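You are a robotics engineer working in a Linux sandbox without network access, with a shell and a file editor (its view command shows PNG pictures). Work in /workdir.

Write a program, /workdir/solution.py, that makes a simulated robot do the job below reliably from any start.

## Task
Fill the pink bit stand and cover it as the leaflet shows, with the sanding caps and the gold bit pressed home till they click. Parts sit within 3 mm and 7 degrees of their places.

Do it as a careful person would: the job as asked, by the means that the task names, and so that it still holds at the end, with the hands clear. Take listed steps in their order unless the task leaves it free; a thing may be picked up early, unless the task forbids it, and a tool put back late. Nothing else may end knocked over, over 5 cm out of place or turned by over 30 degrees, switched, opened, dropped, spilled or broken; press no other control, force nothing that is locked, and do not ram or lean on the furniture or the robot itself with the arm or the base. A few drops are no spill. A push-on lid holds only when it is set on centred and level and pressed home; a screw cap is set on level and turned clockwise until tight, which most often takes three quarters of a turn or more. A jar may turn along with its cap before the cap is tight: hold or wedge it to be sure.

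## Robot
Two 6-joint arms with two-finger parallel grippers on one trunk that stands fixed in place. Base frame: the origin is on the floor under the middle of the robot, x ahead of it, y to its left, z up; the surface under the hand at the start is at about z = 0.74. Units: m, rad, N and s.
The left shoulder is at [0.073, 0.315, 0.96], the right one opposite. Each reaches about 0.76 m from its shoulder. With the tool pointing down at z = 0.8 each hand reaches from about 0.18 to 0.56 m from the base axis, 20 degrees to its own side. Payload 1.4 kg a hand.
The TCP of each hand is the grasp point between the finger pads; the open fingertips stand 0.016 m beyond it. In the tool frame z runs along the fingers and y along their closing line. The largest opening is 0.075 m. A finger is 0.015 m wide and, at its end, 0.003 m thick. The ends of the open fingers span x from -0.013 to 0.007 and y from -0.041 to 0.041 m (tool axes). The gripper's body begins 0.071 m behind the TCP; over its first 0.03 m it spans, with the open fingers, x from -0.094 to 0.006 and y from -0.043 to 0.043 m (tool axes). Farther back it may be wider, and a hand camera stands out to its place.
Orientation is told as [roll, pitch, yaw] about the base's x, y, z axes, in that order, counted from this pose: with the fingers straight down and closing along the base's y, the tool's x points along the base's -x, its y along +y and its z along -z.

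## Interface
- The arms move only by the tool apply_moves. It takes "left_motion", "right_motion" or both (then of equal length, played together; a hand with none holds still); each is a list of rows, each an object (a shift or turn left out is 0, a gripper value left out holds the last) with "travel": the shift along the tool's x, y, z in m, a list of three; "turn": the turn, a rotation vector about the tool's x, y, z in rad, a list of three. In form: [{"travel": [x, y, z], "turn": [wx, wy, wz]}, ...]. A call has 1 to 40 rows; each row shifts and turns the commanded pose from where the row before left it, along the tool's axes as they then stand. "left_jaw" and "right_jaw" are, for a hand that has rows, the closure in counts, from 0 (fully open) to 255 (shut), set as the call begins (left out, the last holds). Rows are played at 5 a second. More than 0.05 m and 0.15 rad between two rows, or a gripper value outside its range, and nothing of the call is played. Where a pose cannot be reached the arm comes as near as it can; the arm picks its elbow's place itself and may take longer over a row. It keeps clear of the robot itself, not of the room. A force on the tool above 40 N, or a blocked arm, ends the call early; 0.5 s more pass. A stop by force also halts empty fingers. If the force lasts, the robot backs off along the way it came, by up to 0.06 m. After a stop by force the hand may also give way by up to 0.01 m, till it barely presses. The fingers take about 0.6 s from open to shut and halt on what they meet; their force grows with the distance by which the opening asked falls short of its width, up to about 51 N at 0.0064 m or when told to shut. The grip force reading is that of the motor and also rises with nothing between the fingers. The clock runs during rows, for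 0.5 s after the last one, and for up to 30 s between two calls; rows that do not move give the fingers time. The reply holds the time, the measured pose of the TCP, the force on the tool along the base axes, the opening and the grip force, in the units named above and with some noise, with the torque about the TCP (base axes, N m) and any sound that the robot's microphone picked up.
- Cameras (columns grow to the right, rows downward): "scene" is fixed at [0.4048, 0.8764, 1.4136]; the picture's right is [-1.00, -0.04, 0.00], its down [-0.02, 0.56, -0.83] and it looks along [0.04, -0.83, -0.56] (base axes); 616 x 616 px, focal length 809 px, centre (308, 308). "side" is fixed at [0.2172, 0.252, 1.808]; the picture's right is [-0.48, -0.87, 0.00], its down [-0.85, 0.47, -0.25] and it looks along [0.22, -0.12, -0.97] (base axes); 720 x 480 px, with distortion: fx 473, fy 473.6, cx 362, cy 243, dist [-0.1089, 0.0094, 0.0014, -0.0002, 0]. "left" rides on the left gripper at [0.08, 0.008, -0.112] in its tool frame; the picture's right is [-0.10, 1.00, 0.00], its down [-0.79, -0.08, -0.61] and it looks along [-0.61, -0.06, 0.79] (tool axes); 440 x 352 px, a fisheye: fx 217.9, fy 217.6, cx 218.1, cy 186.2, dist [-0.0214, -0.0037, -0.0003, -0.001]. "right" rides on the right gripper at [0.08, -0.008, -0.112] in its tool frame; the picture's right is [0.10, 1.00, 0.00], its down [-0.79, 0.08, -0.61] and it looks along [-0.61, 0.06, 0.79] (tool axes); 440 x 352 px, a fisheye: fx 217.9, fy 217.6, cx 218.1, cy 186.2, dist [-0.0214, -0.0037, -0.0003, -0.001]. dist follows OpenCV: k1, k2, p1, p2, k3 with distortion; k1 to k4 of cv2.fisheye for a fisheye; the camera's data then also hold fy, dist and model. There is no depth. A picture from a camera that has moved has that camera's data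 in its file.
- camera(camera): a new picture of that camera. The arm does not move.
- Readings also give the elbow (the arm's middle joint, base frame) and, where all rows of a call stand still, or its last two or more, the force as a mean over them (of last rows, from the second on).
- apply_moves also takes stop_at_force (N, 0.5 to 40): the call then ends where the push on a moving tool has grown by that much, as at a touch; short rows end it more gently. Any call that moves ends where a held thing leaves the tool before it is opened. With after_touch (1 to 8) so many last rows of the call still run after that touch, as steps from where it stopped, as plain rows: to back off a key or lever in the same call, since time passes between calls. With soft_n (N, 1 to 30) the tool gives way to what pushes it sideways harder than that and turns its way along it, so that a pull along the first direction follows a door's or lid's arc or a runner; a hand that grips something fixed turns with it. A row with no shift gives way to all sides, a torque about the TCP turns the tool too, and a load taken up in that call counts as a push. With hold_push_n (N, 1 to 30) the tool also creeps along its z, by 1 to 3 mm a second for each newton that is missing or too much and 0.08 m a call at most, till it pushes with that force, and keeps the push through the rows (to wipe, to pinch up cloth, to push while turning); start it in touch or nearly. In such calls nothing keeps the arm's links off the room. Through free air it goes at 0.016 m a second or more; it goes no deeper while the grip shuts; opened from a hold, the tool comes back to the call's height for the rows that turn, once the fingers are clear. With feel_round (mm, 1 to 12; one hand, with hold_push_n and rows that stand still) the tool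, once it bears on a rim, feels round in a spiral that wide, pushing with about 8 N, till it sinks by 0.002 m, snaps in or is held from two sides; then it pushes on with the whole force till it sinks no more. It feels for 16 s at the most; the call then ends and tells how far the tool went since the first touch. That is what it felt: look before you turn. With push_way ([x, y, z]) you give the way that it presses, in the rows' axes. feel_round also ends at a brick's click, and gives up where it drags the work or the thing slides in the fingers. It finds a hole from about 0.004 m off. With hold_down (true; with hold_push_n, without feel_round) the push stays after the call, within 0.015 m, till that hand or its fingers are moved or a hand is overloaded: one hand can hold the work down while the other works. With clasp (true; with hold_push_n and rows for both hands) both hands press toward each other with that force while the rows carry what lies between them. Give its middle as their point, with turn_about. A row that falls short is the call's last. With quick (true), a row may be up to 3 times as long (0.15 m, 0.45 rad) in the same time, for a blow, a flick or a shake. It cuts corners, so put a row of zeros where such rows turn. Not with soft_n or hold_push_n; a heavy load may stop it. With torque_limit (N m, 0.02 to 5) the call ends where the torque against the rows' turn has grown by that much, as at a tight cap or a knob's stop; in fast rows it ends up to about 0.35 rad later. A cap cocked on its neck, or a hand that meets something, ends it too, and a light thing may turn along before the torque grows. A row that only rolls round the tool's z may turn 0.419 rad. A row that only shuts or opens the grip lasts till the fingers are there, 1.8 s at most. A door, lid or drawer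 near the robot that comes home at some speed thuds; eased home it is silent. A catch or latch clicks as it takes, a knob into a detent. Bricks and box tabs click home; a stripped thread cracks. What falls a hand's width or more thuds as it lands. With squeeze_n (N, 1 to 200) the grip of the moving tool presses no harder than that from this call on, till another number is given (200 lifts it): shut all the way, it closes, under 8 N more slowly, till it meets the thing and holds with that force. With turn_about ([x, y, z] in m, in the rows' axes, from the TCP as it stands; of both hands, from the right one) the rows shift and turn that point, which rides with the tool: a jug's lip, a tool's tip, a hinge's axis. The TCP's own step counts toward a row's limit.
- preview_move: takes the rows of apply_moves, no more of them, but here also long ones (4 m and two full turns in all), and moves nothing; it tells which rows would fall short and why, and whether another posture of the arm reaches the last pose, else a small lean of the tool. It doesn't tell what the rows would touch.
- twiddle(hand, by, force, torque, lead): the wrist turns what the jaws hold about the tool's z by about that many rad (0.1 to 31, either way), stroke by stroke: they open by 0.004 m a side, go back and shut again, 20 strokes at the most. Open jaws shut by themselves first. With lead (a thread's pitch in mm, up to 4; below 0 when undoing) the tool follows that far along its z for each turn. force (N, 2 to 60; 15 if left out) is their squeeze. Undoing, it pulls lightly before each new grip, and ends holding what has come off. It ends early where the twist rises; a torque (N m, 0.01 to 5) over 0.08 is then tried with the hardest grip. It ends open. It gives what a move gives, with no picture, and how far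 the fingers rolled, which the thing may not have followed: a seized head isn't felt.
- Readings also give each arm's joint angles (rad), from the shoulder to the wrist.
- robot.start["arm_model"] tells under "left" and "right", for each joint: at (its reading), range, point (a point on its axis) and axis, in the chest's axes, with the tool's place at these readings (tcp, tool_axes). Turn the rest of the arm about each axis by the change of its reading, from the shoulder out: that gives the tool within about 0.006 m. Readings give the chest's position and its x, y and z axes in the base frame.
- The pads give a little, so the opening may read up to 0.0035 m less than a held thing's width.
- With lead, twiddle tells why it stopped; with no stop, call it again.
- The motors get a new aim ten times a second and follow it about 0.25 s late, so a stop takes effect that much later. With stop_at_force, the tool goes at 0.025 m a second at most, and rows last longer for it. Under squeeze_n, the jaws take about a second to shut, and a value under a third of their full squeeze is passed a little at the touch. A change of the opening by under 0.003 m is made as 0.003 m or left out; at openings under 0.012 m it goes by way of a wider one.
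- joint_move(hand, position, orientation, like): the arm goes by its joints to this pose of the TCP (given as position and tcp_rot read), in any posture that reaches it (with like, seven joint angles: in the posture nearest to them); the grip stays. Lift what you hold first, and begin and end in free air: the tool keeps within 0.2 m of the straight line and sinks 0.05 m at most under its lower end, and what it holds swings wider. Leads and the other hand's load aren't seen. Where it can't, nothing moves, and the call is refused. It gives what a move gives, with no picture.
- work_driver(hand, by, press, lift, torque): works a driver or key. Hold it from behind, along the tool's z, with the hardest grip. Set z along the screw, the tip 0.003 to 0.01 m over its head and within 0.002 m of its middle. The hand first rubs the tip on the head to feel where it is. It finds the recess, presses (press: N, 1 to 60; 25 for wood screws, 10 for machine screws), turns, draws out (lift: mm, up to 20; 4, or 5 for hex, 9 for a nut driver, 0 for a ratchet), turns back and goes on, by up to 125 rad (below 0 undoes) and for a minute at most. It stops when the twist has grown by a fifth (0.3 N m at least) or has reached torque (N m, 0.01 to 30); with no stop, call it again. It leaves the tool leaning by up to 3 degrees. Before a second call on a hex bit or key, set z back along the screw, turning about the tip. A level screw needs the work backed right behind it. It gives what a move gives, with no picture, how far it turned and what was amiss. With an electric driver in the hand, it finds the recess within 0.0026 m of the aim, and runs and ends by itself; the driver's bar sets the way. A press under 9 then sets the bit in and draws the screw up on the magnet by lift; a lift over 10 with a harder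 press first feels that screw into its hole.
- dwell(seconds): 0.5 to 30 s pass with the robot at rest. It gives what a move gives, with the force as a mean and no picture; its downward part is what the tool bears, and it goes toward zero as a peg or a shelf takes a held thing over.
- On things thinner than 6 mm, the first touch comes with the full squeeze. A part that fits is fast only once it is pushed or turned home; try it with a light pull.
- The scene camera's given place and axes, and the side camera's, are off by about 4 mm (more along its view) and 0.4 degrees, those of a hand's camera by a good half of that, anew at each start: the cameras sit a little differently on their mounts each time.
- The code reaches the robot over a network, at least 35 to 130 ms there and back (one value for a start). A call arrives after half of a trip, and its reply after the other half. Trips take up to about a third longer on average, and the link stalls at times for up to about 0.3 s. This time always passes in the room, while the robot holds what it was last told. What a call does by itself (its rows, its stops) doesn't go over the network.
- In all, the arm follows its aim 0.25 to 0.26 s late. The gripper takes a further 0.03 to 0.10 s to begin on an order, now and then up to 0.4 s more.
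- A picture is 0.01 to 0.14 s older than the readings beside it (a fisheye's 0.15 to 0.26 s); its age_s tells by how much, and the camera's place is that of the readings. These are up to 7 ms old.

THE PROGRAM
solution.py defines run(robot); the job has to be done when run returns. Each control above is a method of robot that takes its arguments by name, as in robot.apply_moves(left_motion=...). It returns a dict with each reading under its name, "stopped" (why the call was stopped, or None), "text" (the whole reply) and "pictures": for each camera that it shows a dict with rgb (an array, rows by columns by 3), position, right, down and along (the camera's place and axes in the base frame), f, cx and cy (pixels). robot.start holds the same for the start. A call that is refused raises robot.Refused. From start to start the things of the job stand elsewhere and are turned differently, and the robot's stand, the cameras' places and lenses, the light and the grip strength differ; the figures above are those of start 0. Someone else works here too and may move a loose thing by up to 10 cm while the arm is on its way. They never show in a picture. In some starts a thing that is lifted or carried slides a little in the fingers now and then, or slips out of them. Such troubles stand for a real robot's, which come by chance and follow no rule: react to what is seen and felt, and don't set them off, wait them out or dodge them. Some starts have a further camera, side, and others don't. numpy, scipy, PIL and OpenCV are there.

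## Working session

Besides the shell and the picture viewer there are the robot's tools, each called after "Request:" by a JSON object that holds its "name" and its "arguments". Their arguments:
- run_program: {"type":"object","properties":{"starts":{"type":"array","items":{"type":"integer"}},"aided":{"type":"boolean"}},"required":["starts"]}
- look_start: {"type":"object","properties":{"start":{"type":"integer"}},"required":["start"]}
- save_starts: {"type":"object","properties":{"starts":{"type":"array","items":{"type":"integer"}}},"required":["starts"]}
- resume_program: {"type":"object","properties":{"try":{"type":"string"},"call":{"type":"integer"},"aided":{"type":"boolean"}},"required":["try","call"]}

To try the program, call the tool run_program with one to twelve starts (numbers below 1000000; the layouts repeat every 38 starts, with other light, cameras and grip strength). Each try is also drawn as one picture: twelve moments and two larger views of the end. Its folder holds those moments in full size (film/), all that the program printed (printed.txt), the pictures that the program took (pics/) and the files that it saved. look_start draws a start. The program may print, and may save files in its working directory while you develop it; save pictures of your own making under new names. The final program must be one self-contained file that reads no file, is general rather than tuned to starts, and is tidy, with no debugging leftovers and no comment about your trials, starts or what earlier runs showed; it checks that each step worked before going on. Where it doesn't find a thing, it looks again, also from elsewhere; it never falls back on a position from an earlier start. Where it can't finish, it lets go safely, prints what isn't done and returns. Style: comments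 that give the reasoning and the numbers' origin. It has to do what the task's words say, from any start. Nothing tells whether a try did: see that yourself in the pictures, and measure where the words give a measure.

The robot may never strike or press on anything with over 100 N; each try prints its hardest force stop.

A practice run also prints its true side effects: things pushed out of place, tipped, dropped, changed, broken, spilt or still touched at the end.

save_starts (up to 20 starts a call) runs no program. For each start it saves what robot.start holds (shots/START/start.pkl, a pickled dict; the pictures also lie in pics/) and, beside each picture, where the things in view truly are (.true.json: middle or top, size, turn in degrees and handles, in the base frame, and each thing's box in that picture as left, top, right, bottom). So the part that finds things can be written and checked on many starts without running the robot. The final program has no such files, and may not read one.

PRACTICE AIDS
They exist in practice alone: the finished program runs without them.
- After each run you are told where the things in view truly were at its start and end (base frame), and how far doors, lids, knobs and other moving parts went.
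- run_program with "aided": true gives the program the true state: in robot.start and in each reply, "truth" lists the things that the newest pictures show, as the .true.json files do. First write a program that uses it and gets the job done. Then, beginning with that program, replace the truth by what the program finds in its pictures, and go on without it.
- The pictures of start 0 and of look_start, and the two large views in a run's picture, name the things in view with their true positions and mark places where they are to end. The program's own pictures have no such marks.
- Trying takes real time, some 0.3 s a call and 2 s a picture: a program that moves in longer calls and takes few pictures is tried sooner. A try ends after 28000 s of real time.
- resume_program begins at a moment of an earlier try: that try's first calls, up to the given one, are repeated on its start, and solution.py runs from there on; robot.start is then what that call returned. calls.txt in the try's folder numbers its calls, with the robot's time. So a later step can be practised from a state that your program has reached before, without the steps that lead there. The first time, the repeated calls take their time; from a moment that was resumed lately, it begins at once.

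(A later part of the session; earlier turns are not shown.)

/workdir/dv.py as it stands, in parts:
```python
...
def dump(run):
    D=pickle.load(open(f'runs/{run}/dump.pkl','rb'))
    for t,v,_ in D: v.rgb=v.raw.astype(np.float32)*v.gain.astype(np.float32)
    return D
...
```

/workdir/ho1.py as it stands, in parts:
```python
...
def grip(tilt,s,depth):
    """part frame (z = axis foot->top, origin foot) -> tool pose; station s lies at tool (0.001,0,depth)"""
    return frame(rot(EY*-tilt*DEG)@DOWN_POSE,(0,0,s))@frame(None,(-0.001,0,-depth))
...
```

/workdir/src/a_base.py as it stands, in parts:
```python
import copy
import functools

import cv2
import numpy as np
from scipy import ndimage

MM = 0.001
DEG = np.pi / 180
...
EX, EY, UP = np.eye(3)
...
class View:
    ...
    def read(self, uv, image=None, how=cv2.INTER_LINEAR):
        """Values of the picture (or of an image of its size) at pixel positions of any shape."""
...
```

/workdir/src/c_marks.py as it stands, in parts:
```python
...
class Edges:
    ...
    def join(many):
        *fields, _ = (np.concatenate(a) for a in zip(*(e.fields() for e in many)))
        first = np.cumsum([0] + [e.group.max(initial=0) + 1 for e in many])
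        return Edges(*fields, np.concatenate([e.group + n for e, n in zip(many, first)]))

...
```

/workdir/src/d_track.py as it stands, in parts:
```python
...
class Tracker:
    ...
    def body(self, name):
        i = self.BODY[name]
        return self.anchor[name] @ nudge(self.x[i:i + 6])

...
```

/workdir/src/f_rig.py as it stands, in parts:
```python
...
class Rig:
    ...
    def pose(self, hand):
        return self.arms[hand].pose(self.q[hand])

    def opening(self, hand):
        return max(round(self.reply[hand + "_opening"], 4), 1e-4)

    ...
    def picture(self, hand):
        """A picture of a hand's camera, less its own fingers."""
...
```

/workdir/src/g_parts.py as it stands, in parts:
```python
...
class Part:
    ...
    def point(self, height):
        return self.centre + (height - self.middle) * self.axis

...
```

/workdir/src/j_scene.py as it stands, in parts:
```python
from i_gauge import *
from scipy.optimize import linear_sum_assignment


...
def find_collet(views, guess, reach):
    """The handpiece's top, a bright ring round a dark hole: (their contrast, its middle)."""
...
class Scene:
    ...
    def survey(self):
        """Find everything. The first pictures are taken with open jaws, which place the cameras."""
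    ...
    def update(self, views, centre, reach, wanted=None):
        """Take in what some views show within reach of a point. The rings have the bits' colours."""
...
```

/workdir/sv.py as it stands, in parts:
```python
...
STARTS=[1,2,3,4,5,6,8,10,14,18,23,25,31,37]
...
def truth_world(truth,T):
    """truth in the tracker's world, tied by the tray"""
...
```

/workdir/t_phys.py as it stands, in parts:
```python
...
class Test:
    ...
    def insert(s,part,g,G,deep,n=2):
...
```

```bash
        return fit.visible < 0.4 or fit.merit > FAIR_FIT + 0.1 and norm(fit.centre - part.centre) < 2.5 * MM

    def locate(self, part):
        """Look afresh at a part and its neighbours; search the table if it is not where it was."""
        near = next(p for p in (part.centre, part.last, self.tracker.body("tray")[:3, 3]) if p is not None)
        for spot in [near, near, *self.spots(near)]:
            if part.centre is None:
                self.update(self.scan(spot, 4 if spot is near else 3, (0.2, 0.23, 0.26)), spot, 0.15)
            if part.centre is not None:
                self.update(self.scan(part.centre, 3), part.centre, 0.06, part)
            if part.centre is not None:
                return
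        raise Setback("the " + part.name + " is not to be found")

    def locate_collet(self, top, reach):
        """The middle of the handpiece's top, from steep views."""
        marks = ("stand",) if "handpiece" in self.seats else ("tray", "stand", "plate")
        for _ in range(2):
            contrast, found = find_collet(self.scan(top, 3, CLOSE, marks, "right", 75 * DEG), top, reach)
            DEV.log("collet", round(contrast, 2), (found - top) / MM)  #DEV
            if contrast > 0.2:
                return found
        raise Setback("the handpiece's top is not to be seen")

    def recheck(self, part, hand):
        """From over a part, just before the hand goes down: by how much it lies off, as this hand sees it."""
        view = self.look(hand)
        if part.colour not in PALETTE:
            return np.zeros(3)
        patches = Patches([view], part.centre, part.colour, self.boxes("cover"), NO_LOAD)
        if not patches.views:
            return np.zeros(3)
        steps = np.arange(-4, 4.1, 0.4) * MM
        shifts = grid(steps, steps, 0).reshape(-1, 3)
        head, _, visible = patches.judge(part, part.centre + shifts, np.tile(part.axis, (len(shifts), 1)))
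        quality = head / (visible + 0.05) + 0.3
        i = np.argmax(quality - (norm(shifts) / (10 * MM)) ** 2)
        DEV.log("recheck", round(quality[i], 2), round(visible[i] / patches.weight[0], 2), shifts[i] / MM, view.marks)  #DEV
        if visible[i] < 0.6 * patches.weight[0]:
            return np.zeros(3)
        if quality[i] < 0.12:
            raise Setback("the " + part.name + " is no longer where it was")
        return 0.7 * shifts[i] * (quality[i] > FAIR_FIT)

    def seat_error(self, part, seat, views):
        """How far a part is from a seat in the stand (its frame there), or None if it is not about."""
        goal = self.tracker.body("stand") @ seat
        centre, boxes = carry(goal, UP * part.middle), self.boxes("cover")
        patches = Patches(views, centre, part.colour, boxes, NO_LOAD)
        fit = max((Fit(part, patches, centre + UP * h, UP, 1.2 * MM, 0.06) for h in (0, 5 * MM)), key=lambda f: f.score)
        DEV.log("seat", part.name, round(fit.merit, 2), round(fit.quality, 2), round(fit.visible, 2), (fit.centre - centre) / MM, round(angle(fit.axis, UP) / DEG))  #DEV
        if fit.quality > FAIR_FIT and norm((fit.centre - centre)[:2]) < 4 * MM and fit.axis[2] > 0.9:
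            return fit.centre - centre
'''
open('src/j_scene.py','w').write(s)
E
cat > src/k_job.py <<'E'
from j_scene import *


# ---------------------------------------------------------------- the job

SIZES = ("small", "medium", "large")
STEPS = [("orange", "blue", "green"), ("yellow", "pink", "white"), tuple(size + " mandrel" for size in SIZES),
         tuple(size + " cap" for size in SIZES), ("purple", "red"), ("cover",), ("handpiece",), ("gold",)]
ATTEMPTS = 9                       # for each thing; laying it out to take it anew uses one up
PINCH = np.array([0, 0, 0.012])    # the point of the tool that has to be exact in a grasp
THUMB = np.array([0.0018, 0, TIP])     # the middle of the shut fingertips
COVER_SEAT = UP * STAND_BOXES[0].high[2]
CUP_FLOOR = np.array([*CUP[:2], STAND_BOXES[0].high[2]])


class Socket:
    """A place in the stand's frame for a part's foot. The foot meets it at the mouth, is surely in from
    one depth on, is let go at another and comes to rest at a third. play scales the search for it."""

    def __init__(self, mouth, sure, let_go, rest, play=MM):
        self.mouth, self.sure, self.let_go, self.play = mouth, sure, let_go, play
        self.seat = frame(None, mouth - UP * rest)


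class Job:
    def __init__(self, robot):
        self.rig = Rig(robot)
        self.scene = Scene(self.rig)
        self.tracker, self.parts = self.rig.tracker, self.scene.parts
        self.done = set()
        self.tried = {name: [] for step in STEPS for name in step}      # grasps, so that the next differs
        self.bias = dict.fromkeys(HANDS, np.array([-0.5 * MM, 0]))       # where holes have turned out to be
        self.collet = None                 # the handpiece's top, in the stand's frame
        self.part = self.grip = None       # what is held, and how

    def stand(self):
        return self.tracker.body("stand")

    def socket(self, part):
        """The holes have a cone from 1 mm over the block's top to 1 mm under it. A cap comes to rest on
        its mandrel's collar, and the mandrel tapers for its top 4 mm."""
        if part.name in HOLES:
            return Socket(HOLES[part.name] + UP * MM, 5.5 * MM, 11 * MM, HOLE_DEPTH + MM)
        if part.is_cap:
            mandrel = self.parts[part.name.replace("cap", "mandrel")]
            shaft = mandrel.length - mandrel.profile[0, 0]
            top = HOLES[mandrel.name] + UP * (mandrel.length - HOLE_DEPTH)
            return Socket(top, 6 * MM, min(shaft - 2.5 * MM, 12 * MM), shaft, 1.3 * MM)
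        if part.name == "handpiece":
            depth = CUP[2] - CUP_FLOOR[2]
            return Socket(CUP, 8 * MM, depth - MM, depth, 1.6 * MM)
        return Socket(self.collet, 5.5 * MM, 10 * MM, 16 * MM)

    def goal(self, part):
        """The part's frame when it is let go, and the loose things to keep clear of then."""
        socket = self.socket(part)
        below = self.parts.get(part.name.replace("cap", "mandrel"))
        return self.stand() @ frame(None, socket.mouth - UP * socket.let_go), self.scene.loose(part, below)

    def onward(self, part):
        goal, loose = self.goal(part)
        return {hand: goal_risks(self.rig.arms[hand], part, goal, self.scene.fixed(), loose) for hand in HANDS}

    # ------------------------------------------------------------ taking and laying down

    def plan(self, part, onward=None, ignored=()):
        fixed, loose = self.scene.fixed(), self.scene.loose(*ignored)
        hands = [hand for hand in HANDS if norm(part.centre - SHOULDER[hand]) < 0.8]
        return min([Plan()] + [best_grasp(self.rig.arms[hand], hand, part, onward and onward[hand], fixed, loose,
                                          self.tried[part.name]) for hand in hands], key=lambda plan: plan.risk)

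    def choose(self, part):
        """The least risky next move: take the part to its goal, lay it out, or lay out one that is in
        its way. Returns the part to take, the grasp, and whether it is for the goal."""
        direct = self.plan(part, self.onward(part))
        options = [(direct.risk, part, direct, True)]
        if direct.risk > 0.17:
            aside = self.plan(part)
            options.append((aside.risk + 0.1, part, aside, False))
        for other in self.parts.values():
            if (min(o[0] for o in options) > 0.3 and other is not part and other.centre is not None
                    and other.name not in self.scene.seats and norm(other.centre - part.centre) < 0.05):
                first = self.plan(other)
                options.append((first.risk + self.plan(part, None, [other]).risk + 0.1, other, first, False))
        DEV.log("options", [(round(o[0], 2), o[1].name, o[3]) for o in options])  #DEV
        risk, *choice = min(options, key=lambda option: option[0])
        if risk > 1:
            raise Setback("no way to take the " + part.name)
        return choice

    def hold(self, part, grip):
        self.part, self.grip = part, grip
        self.scene.loads[grip.hand] = part.balls(grip.held)

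    def drop(self):
        """The hand no longer has its load; it will be looked for from under the fingers on."""
        hand = self.grip.hand
        if self.part and self.part.centre is None:
            self.part.lose(np.r_[self.rig.pose(hand)[:2, 3], TABLE + 0.01])
        self.scene.loads[hand], self.part, self.grip = NO_LOAD, None, None

    def descend(self, hand, origin, goal):
        """Come down on a place from over it; the last stretch is short, so that it is straight."""
        for height, tries in ((0.012, 3), (0, 2)):
            self.rig.bring(hand, origin, goal + UP * height)
            self.rig.settle(hand, origin, goal + UP * height, tries=tries)

    def take(self, part, plan):
        rig, scene, hand, height = self.rig, self.scene, plan.hand, way_down(part)[-1]
        DEV.plan("take", part, plan)  #DEV
        scene.stow(OTHER[hand])
        rig.travel(hand, shifted(plan.pose, UP * height), scene.room(), jaw=plan.opening)
        shift = scene.recheck(part, hand)
        self.tried[part.name].append(plan.pose)
        self.descend(hand, PINCH, carry(plan.pose, PINCH) + shift)
        DEV.log("miss", (carry(plan.pose, PINCH) + shift - carry(rig.pose(hand), PINCH)) / MM, "push", rig.push(hand))  #DEV
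        DEV.snap(hand, "down", scene)  #DEV
        rig.play(hand, [], hold=6, jaw=0, squeeze_n=25 if part.is_cap else 200)
        width = rig.opening(hand)
        DEV.log("width", width / MM, "planned", round(plan.width / MM, 1))  #DEV
        if not 1.2 * MM < width < plan.width + 5 * MM:
            scene.ghosts += [part.centre] * (width < 2 * MM)
            rig.jaws(hand, plan.opening)
            raise Setback("the fingers did not close on the " + part.name)
        way = part.axis if part.is_bit and part.axis[2] > 0.8 else UP         # out of its hole
        part.lose(part.centre)
        self.hold(part, plan)
        rig.move(hand, way * 0.5 * height, 0.01)
        rig.rise(hand, 0.6 * height)
        self.still_held()

    def still_held(self):
        if self.rig.opening(self.grip.hand) < 1.2 * MM:
            raise Setback("it slipped out of the fingers")

    def lay_out(self):
        """Put the held part on the bare end of the table, pointing the way that suits its goal."""
        rig, scene, part, grip = self.rig, self.scene, self.part, self.grip
        later = {hand: risks[SLANTS.searchsorted(54 * DEG)] for hand, risks in self.onward(part).items()}
        plan, lying = best_lay(rig.arms, grip, part, later, scene.fixed(), scene.loose())
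        DEV.plan("lay", part, plan)  #DEV
        if lying is None:
            raise Setback("nowhere to lay the " + part.name)
        scene.stow(OTHER[grip.hand])
        rig.travel(grip.hand, shifted(plan.pose, UP * 0.035), scene.room(), scene.loads[grip.hand])
        scene.look(grip.hand)
        self.descend(grip.hand, PINCH, carry(plan.pose, PINCH))
        rig.jaws(grip.hand, max(plan.opening, rig.opening(grip.hand) + LET_GO))
        part.put(lying)
        self.tried[part.name].clear()
        self.drop()
        rig.rise(grip.hand, 0.045)

    def measure(self):
        """Show the held part to the other hand. It may turn out to be another size than it was taken for."""
        rig, scene, grip, hand = self.rig, self.scene, self.grip, self.grip.hand
        showing, looking = gauge_poses(rig.arms, hand)
        rig.travel(hand, showing, scene.room(), scene.loads[hand])
        width = rig.opening(hand) + MM
        kin = [p for p in self.parts.values() if p.colour == self.part.colour and p.name not in self.scene.seats]
        kin = [p for p in kin if np.abs(2 * p.radii - width).min() < 1.5 * MM] or [self.part]
        for aside in (0, 0.012, -0.012):
            rig.travel(OTHER[hand], shifted(looking, EX * aside), scene.room(), jaw=0.004)
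            view = side_view(rig.picture(OTHER[hand]), rig.pose(hand), width)
            fits = [(*gauge(view, part, grip.held), part) for part in kin if view]
            share, held, part = max(fits, key=lambda f: f[0] + 0.05 * (f[2] is self.part), default=(0, None, None))
            DEV.gauge(view, fits, grip, width)  #DEV
            if share > 0.55:
                break
        scene.stow(OTHER[hand])
        if share <= 0.55:
            raise Setback("how the " + self.part.name + " is held is not to be seen")
        if part is not self.part:
            self.part.centre, self.part.axis = part.centre, part.axis
            part.lose(None)
        grip.held, grip.width = held, width
        self.hold(part, grip)

    # ------------------------------------------------------------ putting in

    def sink(self, hand, origin, level, depths):
        """Lower a point of the tool to depths under a level, stage by stage, until it is stopped: it then
        lags behind the command, by about a millimetre for 2.5 N. Returns the depth reached and the lag."""
        rig = self.rig
        free, asked = rig.push(hand), level - carry(rig.pose(hand), origin)[2]
        for depth in depths:
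            rig.move(hand, -UP * (depth - asked), 0.004)
            asked, reached = depth, level - carry(rig.pose(hand), origin)[2]
            if asked - reached > (1.3 * MM if rig.push(hand) > free + 4.5 else 4 * MM):
                break
        return reached, asked - reached

    def thread(self, socket, pokes=12):
        """Feel for a hole with the held part's foot. Each poke that is stopped speaks against the ground
        it touched, and the next goes where the hole is then likeliest."""
        rig, hand, foot = self.rig, self.grip.hand, self.grip.held[:3, 3]
        ahead = unit((rig.pose(hand)[:3, 2] - rig.pose(hand)[:3, 0]) * (1, 1, 0))
        axes = np.array([ahead, cross(UP, ahead)])
        steps = np.arange(-5, 5.1, 0.25)
        spots = grid(steps, steps, 0)[..., :2]
        chance = np.exp(-np.sum((spots / (1.1, 0.9)) ** 2, -1) / 2) + 0.04 * np.exp(-np.sum(spots ** 2, -1) / 12)
        spots = self.bias[hand] + spots * socket.play
        depths = np.r_[3 * MM, socket.sure, np.linspace(socket.sure, socket.let_go, 3)[1:]]
        for poke in range(pokes):
            if poke % 4 == 0:
                self.scene.look(hand, ("stand",))
            mouth = carry(self.stand(), socket.mouth)
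            spot = spots.reshape(-1, 2)[ndimage.gaussian_filter(chance, 2).argmax()]
            rig.bring(hand, foot, mouth + spot @ axes + UP * 3.5 * MM)
            rig.settle(hand, foot, mouth + spot @ axes + UP * 2.5 * MM, 0.5 * socket.play, 3)
            start = axes @ (carry(rig.pose(hand), foot) - mouth)
            depth, lag = self.sink(hand, foot, mouth[2], depths)
            end = axes @ (carry(rig.pose(hand), foot) - mouth)
            DEV.log("poke", spot / MM, start / MM, end / MM, "depth", round(depth / MM, 1), "lag", round(lag / MM, 1), "push", rig.push(hand), DEV.truth(self.part, self, carry(rig.pose(hand), foot)))  #DEV
            self.still_held()
            if depth > socket.sure:
                self.bias[hand] = self.bias[hand] + 0.3 * (end - self.bias[hand]) * (MM / socket.play) ** 2
                return
            for touched in (start, end):
                chance *= 1 - 0.7 * np.exp(-np.sum(((spots - touched) / (0.65 * socket.play)) ** 2, -1) / 2)
            rig.move(hand, UP * (depth + lag + 7 * MM))
        raise Setback("the " + self.part.name + " did not go in")

    def press(self, hand, origin, most):
        """Push straight down until something clicks or the force is reached; then ease off. The soft arm
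        would slide outward under the load, so each step also takes back the drift."""
        rig = self.rig
        clicks, before, spot = rig.clicks, rig.aim[hand], carry(rig.pose(hand), origin)
        for _ in range(30):
            drift = (carry(rig.pose(hand), origin) - spot) * (1, 1, 0)
            if rig.clicks > clicks or rig.push(hand) > most or norm(drift) > 6 * MM:
                break
            rig.move(hand, -0.9 * drift - UP * 1.8 * MM)
            DEV.log("  press", (carry(rig.pose(hand), origin) - spot) / MM, rig.push(hand), rig.clicks - clicks)  #DEV
        return rig.clicks > clicks, before

    def thumb(self, hand, top, most):
        """Press on a point with the shut fingertips, as upright as the arm can hold them there."""
        rig, scene = self.rig, self.scene
        azimuth, tilt = (a.ravel() for a in np.meshgrid(bearing(hand, top) + np.arange(-90, 91, 15) * DEG, SLANTS))
        poses = placed(tool_axes(azimuth, tilt), top, THUMB)
        under = Room([], [scene.balls()[norm((scene.balls()[:, :3] - top)[:, :2]) > 6 * MM]])
        risks = pose_risks(rig.arms[hand], poses, 0, scene.fixed(), under, (0, 0.02)) + 0.15 * tilt ** 2
        rig.travel(hand, shifted(poses[risks.argmin()], UP * 0.02), scene.room(), jaw=0)
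        before = self.stand()
        scene.look(hand, ("stand",))
        top = carry(self.stand() @ inverse(before), top)
        rig.bring(hand, THUMB, top + UP * 4 * MM)
        rig.settle(hand, THUMB, top + UP * 2.5 * MM)
        clicked, eased = self.press(hand, THUMB, most)
        rig.follow(hand, rig.straight(hand, rig.pose(hand), shifted(rig.pose(hand), eased[:3, 3] - rig.aim[hand][:3, 3])), 0.01)
        rig.rise(hand, 0.03)
        return clicked

    def put_in(self):
        rig, scene, part, grip, hand = self.rig, self.scene, self.part, self.grip, self.grip.hand
        socket, (goal, loose) = self.socket(part), self.goal(part)
        poses, risks = goal_plan(rig.arms[hand], goal, grip.held, grip.width, scene.fixed(), loose, way_down(part))
        DEV.log("goal risk", risks.min().round(2), "slant", round(slant_of(grip.held) / DEG))  #DEV
        if risks.min() > 0.4:
            raise Setback("the " + part.name + " cannot be put in as it is held")
        over = shifted(poses[risks.argmin()], UP * (socket.let_go + 0.012))
        rig.travel(hand, over, scene.room(), scene.loads[hand])
        clicks = rig.clicks
        self.thread(socket)
        if part.name == "gold" and rig.clicks == clicks:
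            self.press(hand, grip.held[:3, 3], 30)
        rig.jaws(hand, grip.width + LET_GO)
        part.put(self.stand() @ socket.seat)
        self.drop()
        rig.rise(hand, way_down(part)[-1])
        return rig.clicks > clicks

    def confirm(self, part, hand, clicked):
        """See that a part sits in its place, and press it home if it has to click or is stuck high."""
        scene, seat = self.scene, self.socket(part).seat
        if part.name == "handpiece":
            scene.seats[part.name] = seat
            return self.find_top()
        clicks = part.is_cap or part.name == "gold"
        for most in (22, 34, 34, 0):
            error = scene.seat_error(part, seat, scene.scan(part.centre, 2, CLOSE, ("stand",), hand, 45 * DEG))
            if error is None:
                raise Setback("the " + part.name + " is not in its place")
            if clicked or not clicks and error[2] < 2.5 * MM:
                scene.seats[part.name] = seat
                return
            if most:
                top = carry(self.stand() @ seat, UP * part.length) + error * (0.5, 0.5, 1)
                clicked = self.thumb(hand, top, most if clicks else 8)
        raise Setback("the " + part.name + " does not go home")

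    def find_top(self):
        """The handpiece has some play in its cup, so its collet has to be looked for."""
        top = carry(self.stand(), CUP_FLOOR + UP * self.parts["handpiece"].length)
        self.collet = carry(inverse(self.stand()), self.scene.locate_collet(top, 6 * MM))

    def install(self, part):
        """One attempt to get a part into its place."""
        if part.name == "handpiece":
            part.centre = self.scene.locate_collet(part.point(part.length), 6 * MM) - UP * (part.length - part.middle)
        else:
            self.scene.locate(part)
        part, plan, for_goal = self.choose(part)
        self.take(part, plan)
        if not for_goal:
            return self.lay_out()
        for again in (True, False):
            self.measure()
            part = self.part
            try:
                clicked = self.put_in()
                break
            except Setback as setback:             # it may have moved in the fingers
                if not again or not self.grip:
                    raise
                DEV.log("again:", setback)  #DEV
                self.still_held()
                self.rig.rise(plan.hand, way_down(part)[-1])
        self.confirm(part, plan.hand, clicked)
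        self.done.add(part.name)

    # ------------------------------------------------------------ the cover

    def take_cover(self):
        """Take it by the knob, in a way that also suits one of its two like turns on the stand."""
        rig, scene = self.rig, self.scene
        scene.find_landmark("cover")
        scene.scan(carry(self.tracker.body("cover"), UP * 0.04), 2, (0.2, 0.23), list(LANDMARKS))
        cover, lifts = self.tracker.body("cover"), (0, 0.01, 0.03, 0.12)
        DEV.cover("found", self)  #DEV
        azimuth, tilt, height = (a.ravel() for a in np.meshgrid(SPINS, SLANTS, np.arange(66, 73, 1.5) * MM))
        held = inverse_all(placed(tool_axes(azimuth, tilt), height[:, None] * UP, (0.001, 0, 0.01)))
        own = Room([COVER_BOX]).clearance(inverse_all(held), 0.04)
        keep = (own > 1.5 * MM) & (own < 3.2 * MM)
        held, poses, fixed = held[keep], cover @ inverse_all(held[keep]), scene.fixed("cover")
        options = []
        for hand in HANDS:
            first = pose_risks(rig.arms[hand], poses, 0.04, fixed, scene.loose(), lifts) + 0.1 * tilt[keep] ** 2
            for turn in (0, np.pi):
                seat = frame(rot(UP * turn), COVER_SEAT)
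                goals = self.stand() @ seat @ inverse_all(held)
                risks = first + pose_risks(rig.arms[hand], goals, 0.03, fixed, scene.loose(), (0, 0.08))
                risks += 0.02 * norm(rig.arms[hand].angles(goals, 1) - rig.arms[hand].angles(poses, 1))
                i = risks.argmin()
                options.append((Plan(risks[i], hand, poses[i], 0.04, held[i], 0.018), seat))
        plan, seat = min(options, key=lambda option: option[0].risk)
        DEV.log("cover plan", plan.hand, round(plan.risk, 2), plan.pose[:3, 2].round(2).tolist(), "y in cover", plan.held[1, :3].round(2).tolist())  #DEV
        if plan.risk > 1:
            raise Setback("no way to take the cover")
        scene.stow(OTHER[plan.hand])
        rig.travel(plan.hand, shifted(plan.pose, UP * 0.04), scene.room(), jaw=plan.opening)
        if "cover" not in scene.look(plan.hand, list(LANDMARKS)).marks or gap(cover, self.tracker.body("cover"))[0] > 0.01:
            raise Setback("the cover is no longer where it was")
        DEV.cover("hover", self)  #DEV
        self.descend(plan.hand, PINCH, carry(self.tracker.body("cover") @ inverse(plan.held), PINCH))
        rig.play(plan.hand, [], hold=6, jaw=0, squeeze_n=200)
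        DEV.log("width", rig.opening(plan.hand) / MM)  #DEV
        if abs(rig.opening(plan.hand) - 0.017) > 3 * MM:
            rig.jaws(plan.hand, plan.opening)
            raise Setback("the fingers did not close on the cover's knob")
        self.grip = plan
        rims = np.concatenate([box_balls(Box(COVER_BOX.low, (*COVER_BOX.high[:2], z)), 0.012) for z in (0, 0.059)])
        scene.loads[plan.hand] = np.c_[carry(plan.held, rims[:, :3]), rims[:, 3]]
        return seat

    def watch_cover(self, both):
        """Measure how the cover is held and where it is, in the same pictures as the stand."""
        grip, hand = self.grip, self.grip.hand
        self.tracker.place("cover", self.rig.pose(hand) @ grip.held, IN_HAND)
        views = [self.scene.look(hand, ("stand", "cover"))]
        if both:
            middle = carry(self.tracker.body("cover"), UP * 0.02)
            views += self.scene.scan(middle, 1, (0.2, 0.23, 0.26), ("stand", "cover"), OTHER[hand], 45 * DEG)
        DEV.cover("watch " + str([v.marks for v in views]), self)  #DEV
        grip.held = inverse(self.rig.pose(hand)) @ self.tracker.body("cover")

    def cover_error(self, seat):
        """How far the cover's lower corners are from their places, at the most: (sideways, up)."""
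        corners = COVER_BOX.corners()[::2]
        off = carry(self.tracker.body("cover"), corners) - carry(self.stand() @ seat, corners)
        return norm(off[:, :2]).max(), off[:, 2].max()

    def put_cover(self):
        rig, scene = self.rig, self.scene
        seat = self.take_cover()
        grip, hand, drop = self.grip, self.grip.hand, STAND_TOP - COVER_SEAT[2]
        rig.move(hand, UP * 0.02, 0.008)
        rig.rise(hand, 0.1)
        self.watch_cover(False)

        def over(height):
            return shifted(self.stand() @ seat, UP * height) @ inverse(grip.held)

        rig.travel(hand, over(0.07), scene.room("cover"), scene.loads[hand])
        for attempt in range(6):
            for height, both in ((0.06, False), (drop + 5 * MM, True))[attempt > 0:]:
                self.watch_cover(False)
                rig.align(hand, over(height), grip.held[:3, 3])
                self.watch_cover(both)
            rig.align(hand, over(drop + 2.5 * MM), grip.held[:3, 3])
            depth, lag = self.sink(hand, grip.held[:3, 3], TABLE + STAND_TOP, np.array([3, 6, 9, 13]) * MM)
            self.still_held()
            self.watch_cover(True)
            DEV.log("cover depth", depth / MM, lag / MM, np.array(self.cover_error(seat)) / MM)  #DEV
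            if self.cover_error(seat)[1] < 4 * MM:
                break
            rig.move(hand, UP * (depth + lag + 6 * MM))
        rig.jaws(hand, grip.opening)
        self.drop()
        rig.rise(hand, 0.04)
        self.tracker.place("cover", self.tracker.body("cover"), IN_HAND)
        views = scene.scan(carry(self.stand(), UP * 0.03), 3, (0.2, 0.23), ("stand", "cover"), hand)
        DEV.cover("end " + str([v.marks for v in views]) + str(np.array(self.cover_error(seat)) / MM), self)  #DEV
        if max(self.cover_error(seat)) > 3.5 * MM or not any("cover" in view.marks for view in views):
            raise Setback("the cover does not sit")
        self.done.add("cover")

    # ------------------------------------------------------------ the whole

    def free_hands(self):
        """Get clear after a setback: lay down what is still held, and raise the hands."""
        rig = self.rig
        if self.grip and rig.opening(self.grip.hand) < 1.2 * MM:
            self.drop()
        for hand in HANDS:
            if rig.pose(hand)[2, 3] < TABLE + 0.1:
                rig.rise(hand, 0.04)
        if self.part:
            self.lay_out()

    def work(self):
        self.scene.survey()
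        for step in STEPS:
            spent = dict.fromkeys(step, 0)
            while todo := [name for name in step if name not in self.done and spent[name] < ATTEMPTS]:
                name = min(todo, key=lambda name: spent[name] // 2 + self.hardship(name))
                spent[name] += 1
                DEV.log("=====", name, spent[name], "t", self.rig.reply["time_s"])  #DEV
                try:
                    self.put_cover() if name == "cover" else self.install(self.parts[name])
                except Setback as setback:
                    print("Setback:", setback)
                    DEV.log("!!!!! SETBACK", setback)  #DEV
                    self.free_hands()

    def hardship(self, name):
        """Upright parts go first, and those not yet found last: taking one away may bare another."""
        part = self.parts.get(name)
        return 1 if part is None or part.centre is None else 0.5 * (part.axis[2] < 0.8)


def run(robot):
    job = Job(robot)
    DEV.job = job  #DEV
    job.work()
    for hand in HANDS:
        job.scene.stow(hand)
    missing = [name for step in STEPS for name in step if name not in job.done]
    print("Not done: " + ", ".join(missing) if missing else "All is in its place.")
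E
python - <<'E'
s=open('/workdir/src/d_track.py').read()
s=s.replace('''    def place(self, name, M):''','''    def place(self, name, M, spread=None):''')
s=s.replace('''        self.loosen(name, SHOVED + (PROPPED if name == "cover" else ON_TABLE))''','''        self.loosen(name, SHOVED + (PROPPED if name == "cover" else ON_TABLE) if spread is None else spread)''')
s=s.replace('''SHOVED = ''','''IN_HAND = np.array([3 * MM, 3 * MM, 3 * MM, 0.03, 0.03, 0.03])      # how well a hand knows what it holds
SHOVED = ''',1)
open('/workdir/src/d_track.py','w').write(s)
s=open('/workdir/src/f_rig.py').read()
s=s.replace('''    def room_for(''','''    def align(self, hand, goal, origin):
        """Go to a pose nearby, correcting the tool's turn as well as the place of a point of it."""
        for _ in range(4):
            self.follow(hand, self.straight(hand, self.pose(hand), goal), 0.015, hold=0)
            if gap(self.pose(hand), goal)[1] < 0.25 * DEG:
                break
        self.settle(hand, origin, carry(goal, origin), 0.5 * MM)

    def room_for(''')
open('/workdir/src/f_rig.py','w').write(s)
E
```

```text
(no output)
```

```bash
cd /workdir; df -h . | tail -1; du -sh runs; ls runs/018_start41/pics | head -8; ls runs/018_start41/pics | wc -l; head -12 runs/018_start41/calls.txt | cut -c1-150; cat runs/018_start41/pics/$(ls runs/018_start41/pics | grep json | tail -1) | head -c 700
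```

```text
/dev/vda        252G  2.8G   79G   4% /
986M	runs
000_left.json
000_left.png
000_right.json
000_right.png
000_scene.json
000_scene.png
000_side.json
000_side.png
64
1 2.3 s apply_moves
2 5.7 s apply_moves
3 9.1 s apply_moves
4 9.1 s camera
5 11.8 s apply_moves
6 11.9 s camera
7 16.3 s apply_moves
8 19.7 s apply_moves
9 19.8 s camera
10 22.3 s apply_moves
11 22.3 s camera
12 25.2 s apply_moves
{"position": [0.1605, 0.0133, 0.9582], "right": [0.1645, 0.6834, -0.7113], "down": [0.2506, 0.6686, 0.7001], "along": [0.954, -0.2935, -0.0612], "f": 217.9, "cx": 218.1, "cy": 186.2, "fy": 217.6, "dist": [-0.0214, -0.0037, -0.0003, -0.001], "model": "fisheye", "age_s": 0.187}
```

```bash
cd /workdir; cat > devkit.py <<'E'
"""dev only: logging object DEV, given the solution's globals"""
import os,pickle,time,copy,traceback,numpy as np,cv2
np.set_printoptions(precision=1,suppress=True,linewidth=200)
def key(n): return n.replace(' polisher','').replace(' brush bit','').replace(' felt bit','').replace('sanding ','').replace('drill ','').replace('clear dust ','').replace('bit ','')
class Spy:
    def __init__(s,robot,D): s.r=robot; s.D=D; s.Refused=robot.Refused; s.start=robot.start; s.n=0; s.note(robot.start)
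    def note(s,r):
        for t in r.get('truth',[]): s.D.T[key(t['name'])]=t; s.D.Tn[key(t['name'])]=s.n
        odd=[l for l in r.get('text','').splitlines() if l.startswith(('heard','stopped'))]
        if odd or r.get('stopped'): s.D.log('   <<',s.n,odd,r.get('stopped'))
        return r
    def camera(s,camera): s.n+=1; return s.note(s.r.camera(camera=camera))
    def apply_moves(s,**k): s.n+=1; return s.note(s.r.apply_moves(**k))
    def dwell(s,**k): s.n+=1; return s.note(s.r.dwell(**k))
class Dev:
    def __init__(s,G):
        s.G=G; s.f=open('log.txt','a'); s.T={}; s.Tn={}; s.k=0; s.X=None; s.job=None; os.makedirs('views',exist_ok=True)
        s.start=int(os.getcwd().split('start')[-1]) if 'start' in os.getcwd() else -1
    def wrap(s,robot): s.spy=Spy(robot,s); s.T0=dict(s.T); return s.spy
    def log(s,*a):
        a=[round(float(x),2) if isinstance(x,(float,np.floating)) else x for x in a]
        print(*a,file=s.f,flush=True)
    def save(s,v,tag,**extra):
        rig=s.job.rig; d=dict(v.__dict__); d.pop('rgb'); d['shared']={}; d['raw']=cv2.imencode('.png',v.raw)[1]; d['free']=cv2.imencode('.png',v.free)[1]
        d.update(gain=rig.gain[v.camera].copy(),poses={h:rig.pose(h) for h in rig.q},openings={h:rig.opening(h) for h in rig.q},bodies={n:rig.tracker.body(n) for n in rig.tracker.anchor},
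                 tag=tag,truth=dict(s.T),X=s.world(),call=s.spy.n,parts={n:(p.centre,p.axis) for n,p in s.job.parts.items()},**extra)
        s.k+=1; pickle.dump(d,open(f'views/{s.k:03d}.pkl','wb')); s.log(f'  [v{s.k} {tag} {v.camera[0]} {"".join(m[0] for m in v.marks)} call {s.spy.n}]')
    def view(s,v,scene): s.save(v,'look')
    def snap(s,hand,tag,scene): s.save(s.job.rig.picture(hand),tag)
    def world(s):
        G=s.G; T=s.job.tracker
        if 'stand' in s.T and 'stand' in T.anchor and (s.X is None or s.k<16):
            st=s.T['stand']; S=T.body('stand')
            c=[G['flat_frame'](*st['centre'][:2],st['yaw']*G['DEG']+k*np.pi)@G['frame'](None,(-0.0243,0,0)) for k in (0,1)]
            St=min(c,key=lambda M:G['gap'](M,S)[1]); s.X=G['flat_frame'](S[0,3],S[1,3],np.arctan2(S[1,0],S[0,0]))@G['inverse'](St)
        return s.X
    def true(s,name):
        if name not in s.T or s.world() is None: return None
        t=s.T[name]; y=np.radians(t['yaw']+90); tl=np.radians(t['tilt'])
        return s.G['carry'](s.X,t['centre']),s.X[:3,:3]@np.array([np.cos(y)*np.sin(tl),np.sin(y)*np.sin(tl),np.cos(tl)]),t
    def fit(s,part,fit,scene):
        t=s.true(part.name); e=''
        if t: e=f'err {(part.point(part.length/2)-t[0])*1000} tilt {t[2]["tilt"]}'
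        s.log('  fit',part.name,f'm{fit.merit:.2f}',(part.centre*1000).round().astype(int).tolist(),part.axis.round(2).tolist(),e)
    def plan(s,tag,part,p):
        if p.pose is None: return s.log(tag,part.name,'none')
        s.log(tag,part.name,p.hand,f'risk {p.risk:.2f} slant {s.G["slant_of"](p.held)*57.3:.0f} w {p.width*1000:.1f} open {p.opening*1000:.0f} z',p.pose[:3,2].round(2).tolist(),'foot',p.held[:3,3]*1000,'h',s.G['height_of_hand'](p.pose[None],p.opening)*1000)
    def gauge(s,view,fits,grip,width):
        if view is None: return s.log('  gauge: no fingers')
        s.save(view,'gauge',expected=grip.held,width=width,fits=[(a,M,p.name) for a,M,p in fits])
        for a,M,p in fits: s.log('  gauge',p.name,round(a,2),'foot shift',(M[:3,3]-grip.held[:3,3])*1000,'swing',round((s.G['slant_of'](M)-s.G['slant_of'](grip.held))*57.3))
    def truth(s,part,job,foot): return ''
    def cover(s,tag,job):
        t=s.true('cover'); C=job.tracker.body('cover'); e=''
        if t: e=f'err {(s.G["carry"](C,(0,0,0.0375))-t[0])*1000} yaw {(np.degrees(np.arctan2(C[1,0],C[0,0])-np.arctan2(s.X[1,0],s.X[0,0]))-t[2]["yaw"]+90)%180-90:.1f} tilt {np.degrees(s.G["angle"](C[:3,2],(0,0,1))):.1f}/{t[2]["tilt"]}'
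        s.log('  cover',tag,(C[:3,3]*1000).round(1).tolist(),e)
E
cat > build.py <<'E'
import sys,glob,re
mode=sys.argv[1]; text=''
for f in sorted(glob.glob('/workdir/src/[a-z]_*.py')):
    t=open(f).read(); t=re.sub(r'^from [a-z]_\w+ import \*\n','',t,flags=re.M); text+=t
text=re.sub(r'\n{4,}','\n\n\n',text)
if mode=='final':
    text=''.join(l for l in text.splitlines(True) if '#DEV' not in l); assert 'DEV' not in text
else:
    text+='''

import sys; sys.path.insert(0,'/workdir')
import devkit,traceback,time
DEV=devkit.Dev(globals())
_run=run
def run(robot):
    t0=time.process_time()
    try: _run(DEV.wrap(robot))
    except Exception: DEV.log(traceback.format_exc()); print(traceback.format_exc()[-600:])
    print('t',round(DEV.job.rig.reply['time_s']),'cpu',round(time.process_time()-t0),'calls',DEV.spy.n,'views',DEV.k)
'''+''.join(a+'\n' for a in sys.argv[2:])
open('/workdir/solution.py','w').write(text); compile(text,'s','exec'); print(len(text.splitlines()),'lines')
E
python - <<'E'
s=open('/workdir/src/j_scene.py').read()
s=s.replace("from scipy.optimize import linear_sum_assignment\n","")
open('/workdir/src/j_scene.py','w').write(s)
s=open('/workdir/src/a_base.py').read()
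s=s.replace("import functools\n","").replace("from scipy import ndimage\n","from scipy import ndimage\nfrom scipy.optimize import linear_sum_assignment\n")
open('/workdir/src/a_base.py','w').write(s)
E
python build.py dev "STEPS[:]=[STEPS[0]] if DEV.start<2 else STEPS[5:]"; python -m pyflakes solution.py 2>&1 | head; cat > hp2.py <<'E'
from sv import *
from j_scene import *
for s in STARTS:
    V,truth,T=survey(s); tw,X=truth_world(truth,T); c=tw['handpiece'][0]+UP*0.053
    print(s,[(round(float(a),2),((p-c)/MM).round(1).tolist()) for a,p in (find_collet(V[10:13],c+np.array([2,-2,1])*MM,6*MM),find_collet(V[10:13],c+np.array([22,-2,1])*MM,6*MM))])
E
python hp2.py
```

```text
2484 lines
python3.13: No module named pyflakes
1 [(0.23, [-1.2, 0.9, -2.3]), (0.05, [27.8, -7.5, 2.5])]
2 [(0.21, [2.9, -2.0, 0.9]), (0.13, [22.9, -4.5, 4.2])]
3 [(0.24, [-2.6, -2.2, 2.9]), (0.04, [28.5, -2.3, 1.9])]
4 [(0.34, [-1.2, 1.1, -2.3]), (0.01, [17.6, 4.7, -0.7])]
5 [(0.18, [0.0, -1.9, 1.9]), (0.06, [24.6, 1.8, 2.0])]
6 [(0.32, [-2.6, -3.1, 1.6]), (0.13, [22.6, 3.2, 0.5])]
8 [(0.36, [3.6, 1.3, -1.7]), (0.23, [28.7, -0.9, -0.7])]
10 [(0.12, [0.0, 2.5, -1.3]), (0.08, [17.0, -8.8, 2.0])]
14 [(0.02, [1.5, 3.2, -1.9]), (0.0, [22.0, -0.3, -1.9])]
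18 [(0.28, [-1.6, 0.2, -0.9]), (0.07, [19.4, 1.7, 3.8])]
23 [(0.33, [-1.0, 0.2, -2.3]), (0.06, [21.8, -1.7, 1.8])]
25 [(0.28, [-1.3, -0.5, -2.3]), (0.04, [17.6, -6.4, 2.5])]
31 [(0.13, [-0.1, 0.8, -2.1]), (0.02, [25.8, -6.6, 2.0])]
37 [(0.23, [-2.6, -2.1, 2.6]), (0.08, [24.7, -6.6, 3.6])]
```

Request:
{"name": "run_program", "arguments": {"starts": [0,1,2,3], "aided": true}}

```text
start 0: the program ran to its end; ended at 1683 s after 733 calls; force stops 1, the hardest at 40 N; side effects: bit rack tipped; picture: runs/019_start0/film.png
truly, at the start (base frame, m): bit stand middle [0.443, 0.093, 0.765], turned -1.0 degrees; orange polisher middle [0.497, 0.296, 0.767], turned -113.0 degrees; blue polisher middle [0.522, 0.288, 0.769], turned -90.0 degrees; green polisher middle [0.561, 0.182, 0.746], turned 166.0 degrees; yellow polisher middle [0.427, 0.305, 0.747], turned -155.0 degrees; pink polisher middle [0.573, 0.3, 0.746], turned 165.0 degrees; white polisher middle [0.563, 0.233, 0.746], turned -2.0 degrees; small mandrel middle [0.522, 0.224, 0.765], turned -90.0 degrees; medium mandrel middle [0.383, 0.268, 0.746], turned -136.0 degrees; large mandrel middle [0.561, 0.27, 0.75], turned 101.0 degrees; purple brush bit middle [0.522, 0.256, 0.767], turned -90.0 degrees; red felt bit middle [0.458, 0.224, 0.766], turned -90.0 degrees; drill handpiece middle [0.576, -0.154, 0.799], turned -90.0 degrees; clear dust cover middle [0.517, -0.259, 0.783], turned -169.0 degrees; small sanding cap middle [0.422, 0.19, 0.751], turned 180.0 degrees; medium sanding cap middle [0.422, 0.28, 0.755], turned -90.0 degrees
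truly, at the end (base frame, m): bit stand middle [0.446, 0.085, 0.765], turned -5.0 degrees; orange polisher middle [0.168, 0.185, 0.762], turned -100.0 degrees; blue polisher middle [0.248, -0.028, 0.746], turned 137.0 degrees; green polisher middle [0.407, 0.105, 0.767], turned 106.0 degrees; yellow polisher middle [0.44, 0.342, 0.761], turned 36.0 degrees; pink polisher middle [0.573, 0.3, 0.746], turned 165.0 degrees; white polisher middle [0.563, 0.232, 0.746], turned -2.0 degrees; small mandrel middle [0.328, -0.022, 0.745], turned -97.0 degrees; medium mandrel middle [0.381, 0.269, 0.746], turned -136.0 degrees; large mandrel middle [0.573, 0.252, 0.748], turned 171.0 degrees; purple brush bit middle [0.134, 0.021, 0.746], turned 55.0 degrees; red felt bit middle [0.154, 0.147, 0.746], turned -143.0 degrees; drill handpiece middle [0.576, -0.154, 0.799], turned -90.0 degrees; clear dust cover middle [0.517, -0.259, 0.783], turned -169.0 degrees; small sanding cap middle [0.252, 0.368, 0.745], turned -57.0 degrees; medium sanding cap middle [0.4, 0.272, 0.747], turned -101.0 degrees
Setback: the left arm stopped: stopped in row 9 (left hand): the held thing left the tool; the commanded pose is now the measured one
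Setback: the left arm stopped: stopped in row 1 (left hand): the force on the tool passed its limit at 40 N (the readings are from after the stop); the commanded pose is now the measured one
Setback: the right arm stopped: stopped in row 4 (left hand): the held thing left the tool; the commanded pose is now the measured one
Setback: the right arm stopped: out of reach
Setback: the left arm stopped: stopped in row 12 (left hand): the held thing left the tool; the commanded pose is now the measured one
Setback: the right arm stopped: out of reach
Setback: the left arm stopped: out of reach
Setback: how the orange is held is not to be seen
Setback: the orange is not to be found
Setback: the right arm stopped: out of reach
Setback: the right arm stopped: out of reach
Setback: the left arm stopped: out of reach
Setback: the right arm stopped: out of reach
Setback: the right arm stopped: out of reach
Setback: the orange is not to be found
Setback: the orange is not to be found
Setback: the right arm stopped: out of reach
Setback: the left arm stopped: out of reach
Not done: orange, blue
t 1683 cpu 227 calls 733 views 312

start 1: the program ran to its end; ended at 326 s after 158 calls; force stops 0; side effects: none; picture: runs/019_start1/film.png
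truly, at the start (base frame, m): bit stand middle [0.509, -0.175, 0.765], turned -2.0 degrees; orange polisher middle [0.573, -0.046, 0.746], turned -61.0 degrees; blue polisher middle [0.572, 0.138, 0.769], turned -90.0 degrees; green polisher middle [0.457, 0.187, 0.746], turned -56.0 degrees; yellow polisher middle [0.534, 0.165, 0.746], turned 88.0 degrees; pink polisher middle [0.572, 0.042, 0.769], turned -90.0 degrees; white polisher middle [0.608, 0.077, 0.747], turned 50.0 degrees; small mandrel middle [0.572, 0.074, 0.765], turned -90.0 degrees; medium mandrel middle [0.459, 0.063, 0.752], turned 109.0 degrees; large mandrel middle [0.467, 0.091, 0.754], turned 145.0 degrees; purple brush bit middle [0.502, 0.011, 0.746], turned 104.0 degrees; red felt bit middle [0.631, 0.133, 0.746], turned 34.0 degrees; drill handpiece middle [0.635, -0.307, 0.799], turned -85.0 degrees; clear dust cover middle [0.545, -0.413, 0.783], turned -106.0 degrees; small sanding cap middle [0.475, 0.01, 0.745], turned -59.0 degrees; medium sanding cap middle [0.472, 0.13, 0.755], turned -90.0 degrees
truly, at the end (base frame, m): bit stand middle [0.509, -0.175, 0.765], turned -2.0 degrees; orange polisher middle [0.411, -0.156, 0.767], turned 8.0 degrees; blue polisher middle [0.44, -0.157, 0.77], turned -152.0 degrees; green polisher middle [0.47, -0.158, 0.767], turned -57.0 degrees; yellow polisher middle [0.534, 0.165, 0.746], turned 88.0 degrees; pink polisher middle [0.572, 0.042, 0.769], turned -90.0 degrees; white polisher middle [0.608, 0.077, 0.747], turned 50.0 degrees; small mandrel middle [0.572, 0.074, 0.765], turned -90.0 degrees; medium mandrel middle [0.459, 0.063, 0.752], turned 110.0 degrees; large mandrel middle [0.467, 0.091, 0.754], turned 145.0 degrees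; purple brush bit middle [0.502, 0.011, 0.746], turned 104.0 degrees; red felt bit middle [0.631, 0.133, 0.746], turned 34.0 degrees; drill handpiece middle [0.635, -0.307, 0.799], turned -85.0 degrees; clear dust cover middle [0.545, -0.413, 0.783], turned -106.0 degrees; small sanding cap middle [0.475, 0.01, 0.745], turned -59.0 degrees; medium sanding cap middle [0.472, 0.13, 0.755], turned -90.0 degrees
All is in its place.
t 326 cpu 28 calls 158 views 45

start 2: the program ran to its end; ended at 811 s after 395 calls; force stops 0; side effects: none; picture: runs/019_start2/film.png
truly, at the start (base frame, m): bit stand middle [0.461, -0.027, 0.765], turned -139.0 degrees; orange polisher middle [0.56, 0.188, 0.747], turned 136.0 degrees; blue polisher middle [0.522, 0.238, 0.769], turned -90.0 degrees; green polisher middle [0.494, 0.178, 0.768], turned 108.0 degrees; yellow polisher middle [0.49, 0.206, 0.767], turned -90.0 degrees; pink polisher middle [0.522, 0.142, 0.769], turned -90.0 degrees; white polisher middle [0.458, 0.238, 0.767], turned -90.0 degrees; small mandrel middle [0.522, 0.174, 0.765], turned -90.0 degrees; medium mandrel middle [0.426, 0.262, 0.754], turned 81.0 degrees; large mandrel middle [0.591, 0.167, 0.748], turned -137.0 degrees; purple brush bit middle [0.522, 0.206, 0.767], turned -90.0 degrees; red felt bit middle [0.562, 0.227, 0.746], turned 175.0 degrees; drill handpiece middle [0.579, -0.226, 0.799], turned -87.0 degrees; clear dust cover middle [0.431, -0.345, 0.782], turned 61.0 degrees; small sanding cap middle [0.422, 0.15, 0.753], turned -90.0 degrees; medium sanding cap middle [0.617, 0.186, 0.746], turned 58.0 degrees
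truly, at the end (base frame, m): bit stand middle [0.461, -0.027, 0.765], turned -139.0 degrees; orange polisher middle [0.56, 0.188, 0.747], turned 136.0 degrees; blue polisher middle [0.522, 0.238, 0.769], turned -90.0 degrees; green polisher middle [0.494, 0.178, 0.768], turned 108.0 degrees; yellow polisher middle [0.49, 0.206, 0.767], turned -90.0 degrees; pink polisher middle [0.522, 0.142, 0.769], turned -90.0 degrees; white polisher middle [0.458, 0.238, 0.767], turned -90.0 degrees; small mandrel middle [0.522, 0.174, 0.765], turned -90.0 degrees; medium mandrel middle [0.426, 0.262, 0.754], turned 81.0 degrees; large mandrel middle [0.591, 0.167, 0.748], turned -137.0 degrees; purple brush bit middle [0.522, 0.206, 0.767], turned -90.0 degrees; red felt bit middle [0.562, 0.227, 0.746], turned 175.0 degrees; drill handpiece middle [0.272, -0.406, 0.749], turned 152.0 degrees; clear dust cover middle [0.481, -0.011, 0.787], turned 41.0 degrees; small sanding cap middle [0.422, 0.15, 0.753], turned -90.0 degrees; medium sanding cap middle [0.617, 0.186, 0.746], turned 58.0 degrees
Setback: the cover does not sit
Setback: the cover is no longer where it was
Setback: the cover is no longer where it was
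Setback: the cover is no longer where it was
Setback: the cover is no longer where it was
Setback: the cover is no longer where it was
Setback: the cover is no longer where it was
Setback: the cover is no longer where it was
Setback: the cover is not to be seen
Setback: how the handpiece is held is not to be seen
Setback: the handpiece's top is not to be seen
Setback: the handpiece's top is not to be seen
Setback: the handpiece's top is not to be seen
Setback: how the handpiece is held is not to be seen
Setback: the right arm stopped: stopped in row 8 (right hand): the arm was blocked; the commanded pose is now the measured one
n.py", line 1085, in rise
    self.follow(hand, within_reach(path), 0.02)
    ~~~~~~~~~~~^^^^^^^^^^^^^^^^^^^^^^^^^^^^^^^^
  File "solution.py", line 1063, in follow
    self.play(hand, np.stack([np.interp(marks[1:], way, joint) for joint in path.T], 1), **options)
    ~~~~~~~~~^^^^^^^^^^^^^^^^^^^^^^^^^^^^^^^^^^^^^^^^^^^^^^^^^^^^^^^^^^^^^^^^^^^^^^^^^^^^^^^^^^^^^^
  File "solution.py", line 1043, in play
    raise Setback(f"the {hand} arm stopped: {trouble}")
<run_path>.Setback: the right arm stopped: stopped in row 3 (right hand): the arm was blocked; the commanded pose is now the measured one

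t 811 cpu 59 calls 395 views 156

start 3: the program ran to its end; ended at 1356 s after 668 calls; force stops 0; side effects: none; picture: runs/019_start3/film.png
truly, at the start (base frame, m): bit stand middle [0.462, -0.069, 0.765], turned 18.0 degrees; orange polisher middle [0.468, 0.25, 0.766], turned 67.0 degrees; blue polisher middle [0.522, 0.238, 0.769], turned -90.0 degrees; green polisher middle [0.458, 0.142, 0.767], turned -90.0 degrees; yellow polisher middle [0.537, 0.114, 0.746], turned -94.0 degrees; pink polisher middle [0.522, 0.142, 0.769], turned -90.0 degrees; white polisher middle [0.546, 0.217, 0.752], turned 170.0 degrees; small mandrel middle [0.522, 0.174, 0.765], turned -90.0 degrees; medium mandrel middle [0.458, 0.206, 0.767], turned -90.0 degrees; large mandrel middle [0.378, 0.11, 0.748], turned 22.0 degrees; purple brush bit middle [0.449, 0.305, 0.746], turned -98.0 degrees; red felt bit middle [0.458, 0.174, 0.766], turned -90.0 degrees; drill handpiece middle [0.581, -0.23, 0.799], turned -86.0 degrees; clear dust cover middle [0.452, -0.259, 0.783], turned -151.0 degrees; small sanding cap middle [0.546, 0.176, 0.751], turned 45.0 degrees; medium sanding cap middle [0.422, 0.23, 0.755], turned -90.0 degrees
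truly, at the end (base frame, m): bit stand middle [0.462, -0.069, 0.765], turned 18.0 degrees; orange polisher middle [0.468, 0.25, 0.766], turned 67.0 degrees; blue polisher middle [0.522, 0.238, 0.769], turned -90.0 degrees; green polisher middle [0.458, 0.142, 0.767], turned -90.0 degrees; yellow polisher middle [0.537, 0.114, 0.746], turned -94.0 degrees; pink polisher middle [0.522, 0.142, 0.769], turned -90.0 degrees; white polisher middle [0.546, 0.217, 0.752], turned 170.0 degrees; small mandrel middle [0.522, 0.174, 0.765], turned -90.0 degrees; medium mandrel middle [0.458, 0.206, 0.767], turned -90.0 degrees; large mandrel middle [0.378, 0.11, 0.748], turned 22.0 degrees; purple brush bit middle [0.449, 0.305, 0.746], turned -98.0 degrees; red felt bit middle [0.458, 0.174, 0.766], turned -90.0 degrees; drill handpiece middle [0.287, -0.357, 0.75], turned 176.0 degrees; clear dust cover middle [0.44, -0.077, 0.787], turned -162.0 degrees; small sanding cap middle [0.546, 0.176, 0.751], turned 45.0 degrees; medium sanding cap middle [0.422, 0.23, 0.755], turned -90.0 degrees
Setback: the cover does not sit
Setback: the cover is not to be seen
Setback: the cover is not to be seen
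Setback: the cover is no longer where it was
Setback: the cover is no longer where it was
Setback: the cover is no longer where it was
Setback: the cover is no longer where it was
Setback: the cover is no longer where it was
Setback: the cover is not to be seen
Setback: how the handpiece is held is not to be seen
Setback: the handpiece's top is not to be seen
Setback: the handpiece's top is not to be seen
Setback: the handpiece's top is not to be seen
Setback: the handpiece's top is not to be seen
Setback: the handpiece's top is not to be seen
Setback: the handpiece's top is not to be seen
Setback: the handpiece's top is not to be seen
Setback: the handpiece's top is not to be seen
7, in choose
    direct = self.plan(part, self.onward(part))
                             ~~~~~~~~~~~^^^^^^
  File "solution.py", line 2073, in onward
    goal, loose = self.goal(part)
                  ~~~~~~~~~^^^^^^
  File "solution.py", line 2068, in goal
    socket = self.socket(part)
  File "solution.py", line 2064, in socket
    return Socket(self.collet, 5.5 * MM, 10 * MM, 16 * MM)
  File "solution.py", line 2034, in __init__
    self.seat = frame(None, mouth - UP * rest)
                            ~~~~~~^~~~~~~~~~~
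TypeError: unsupported operand type(s) for -: 'NoneType' and 'float'

t 1356 cpu 92 calls 668 views 272
```

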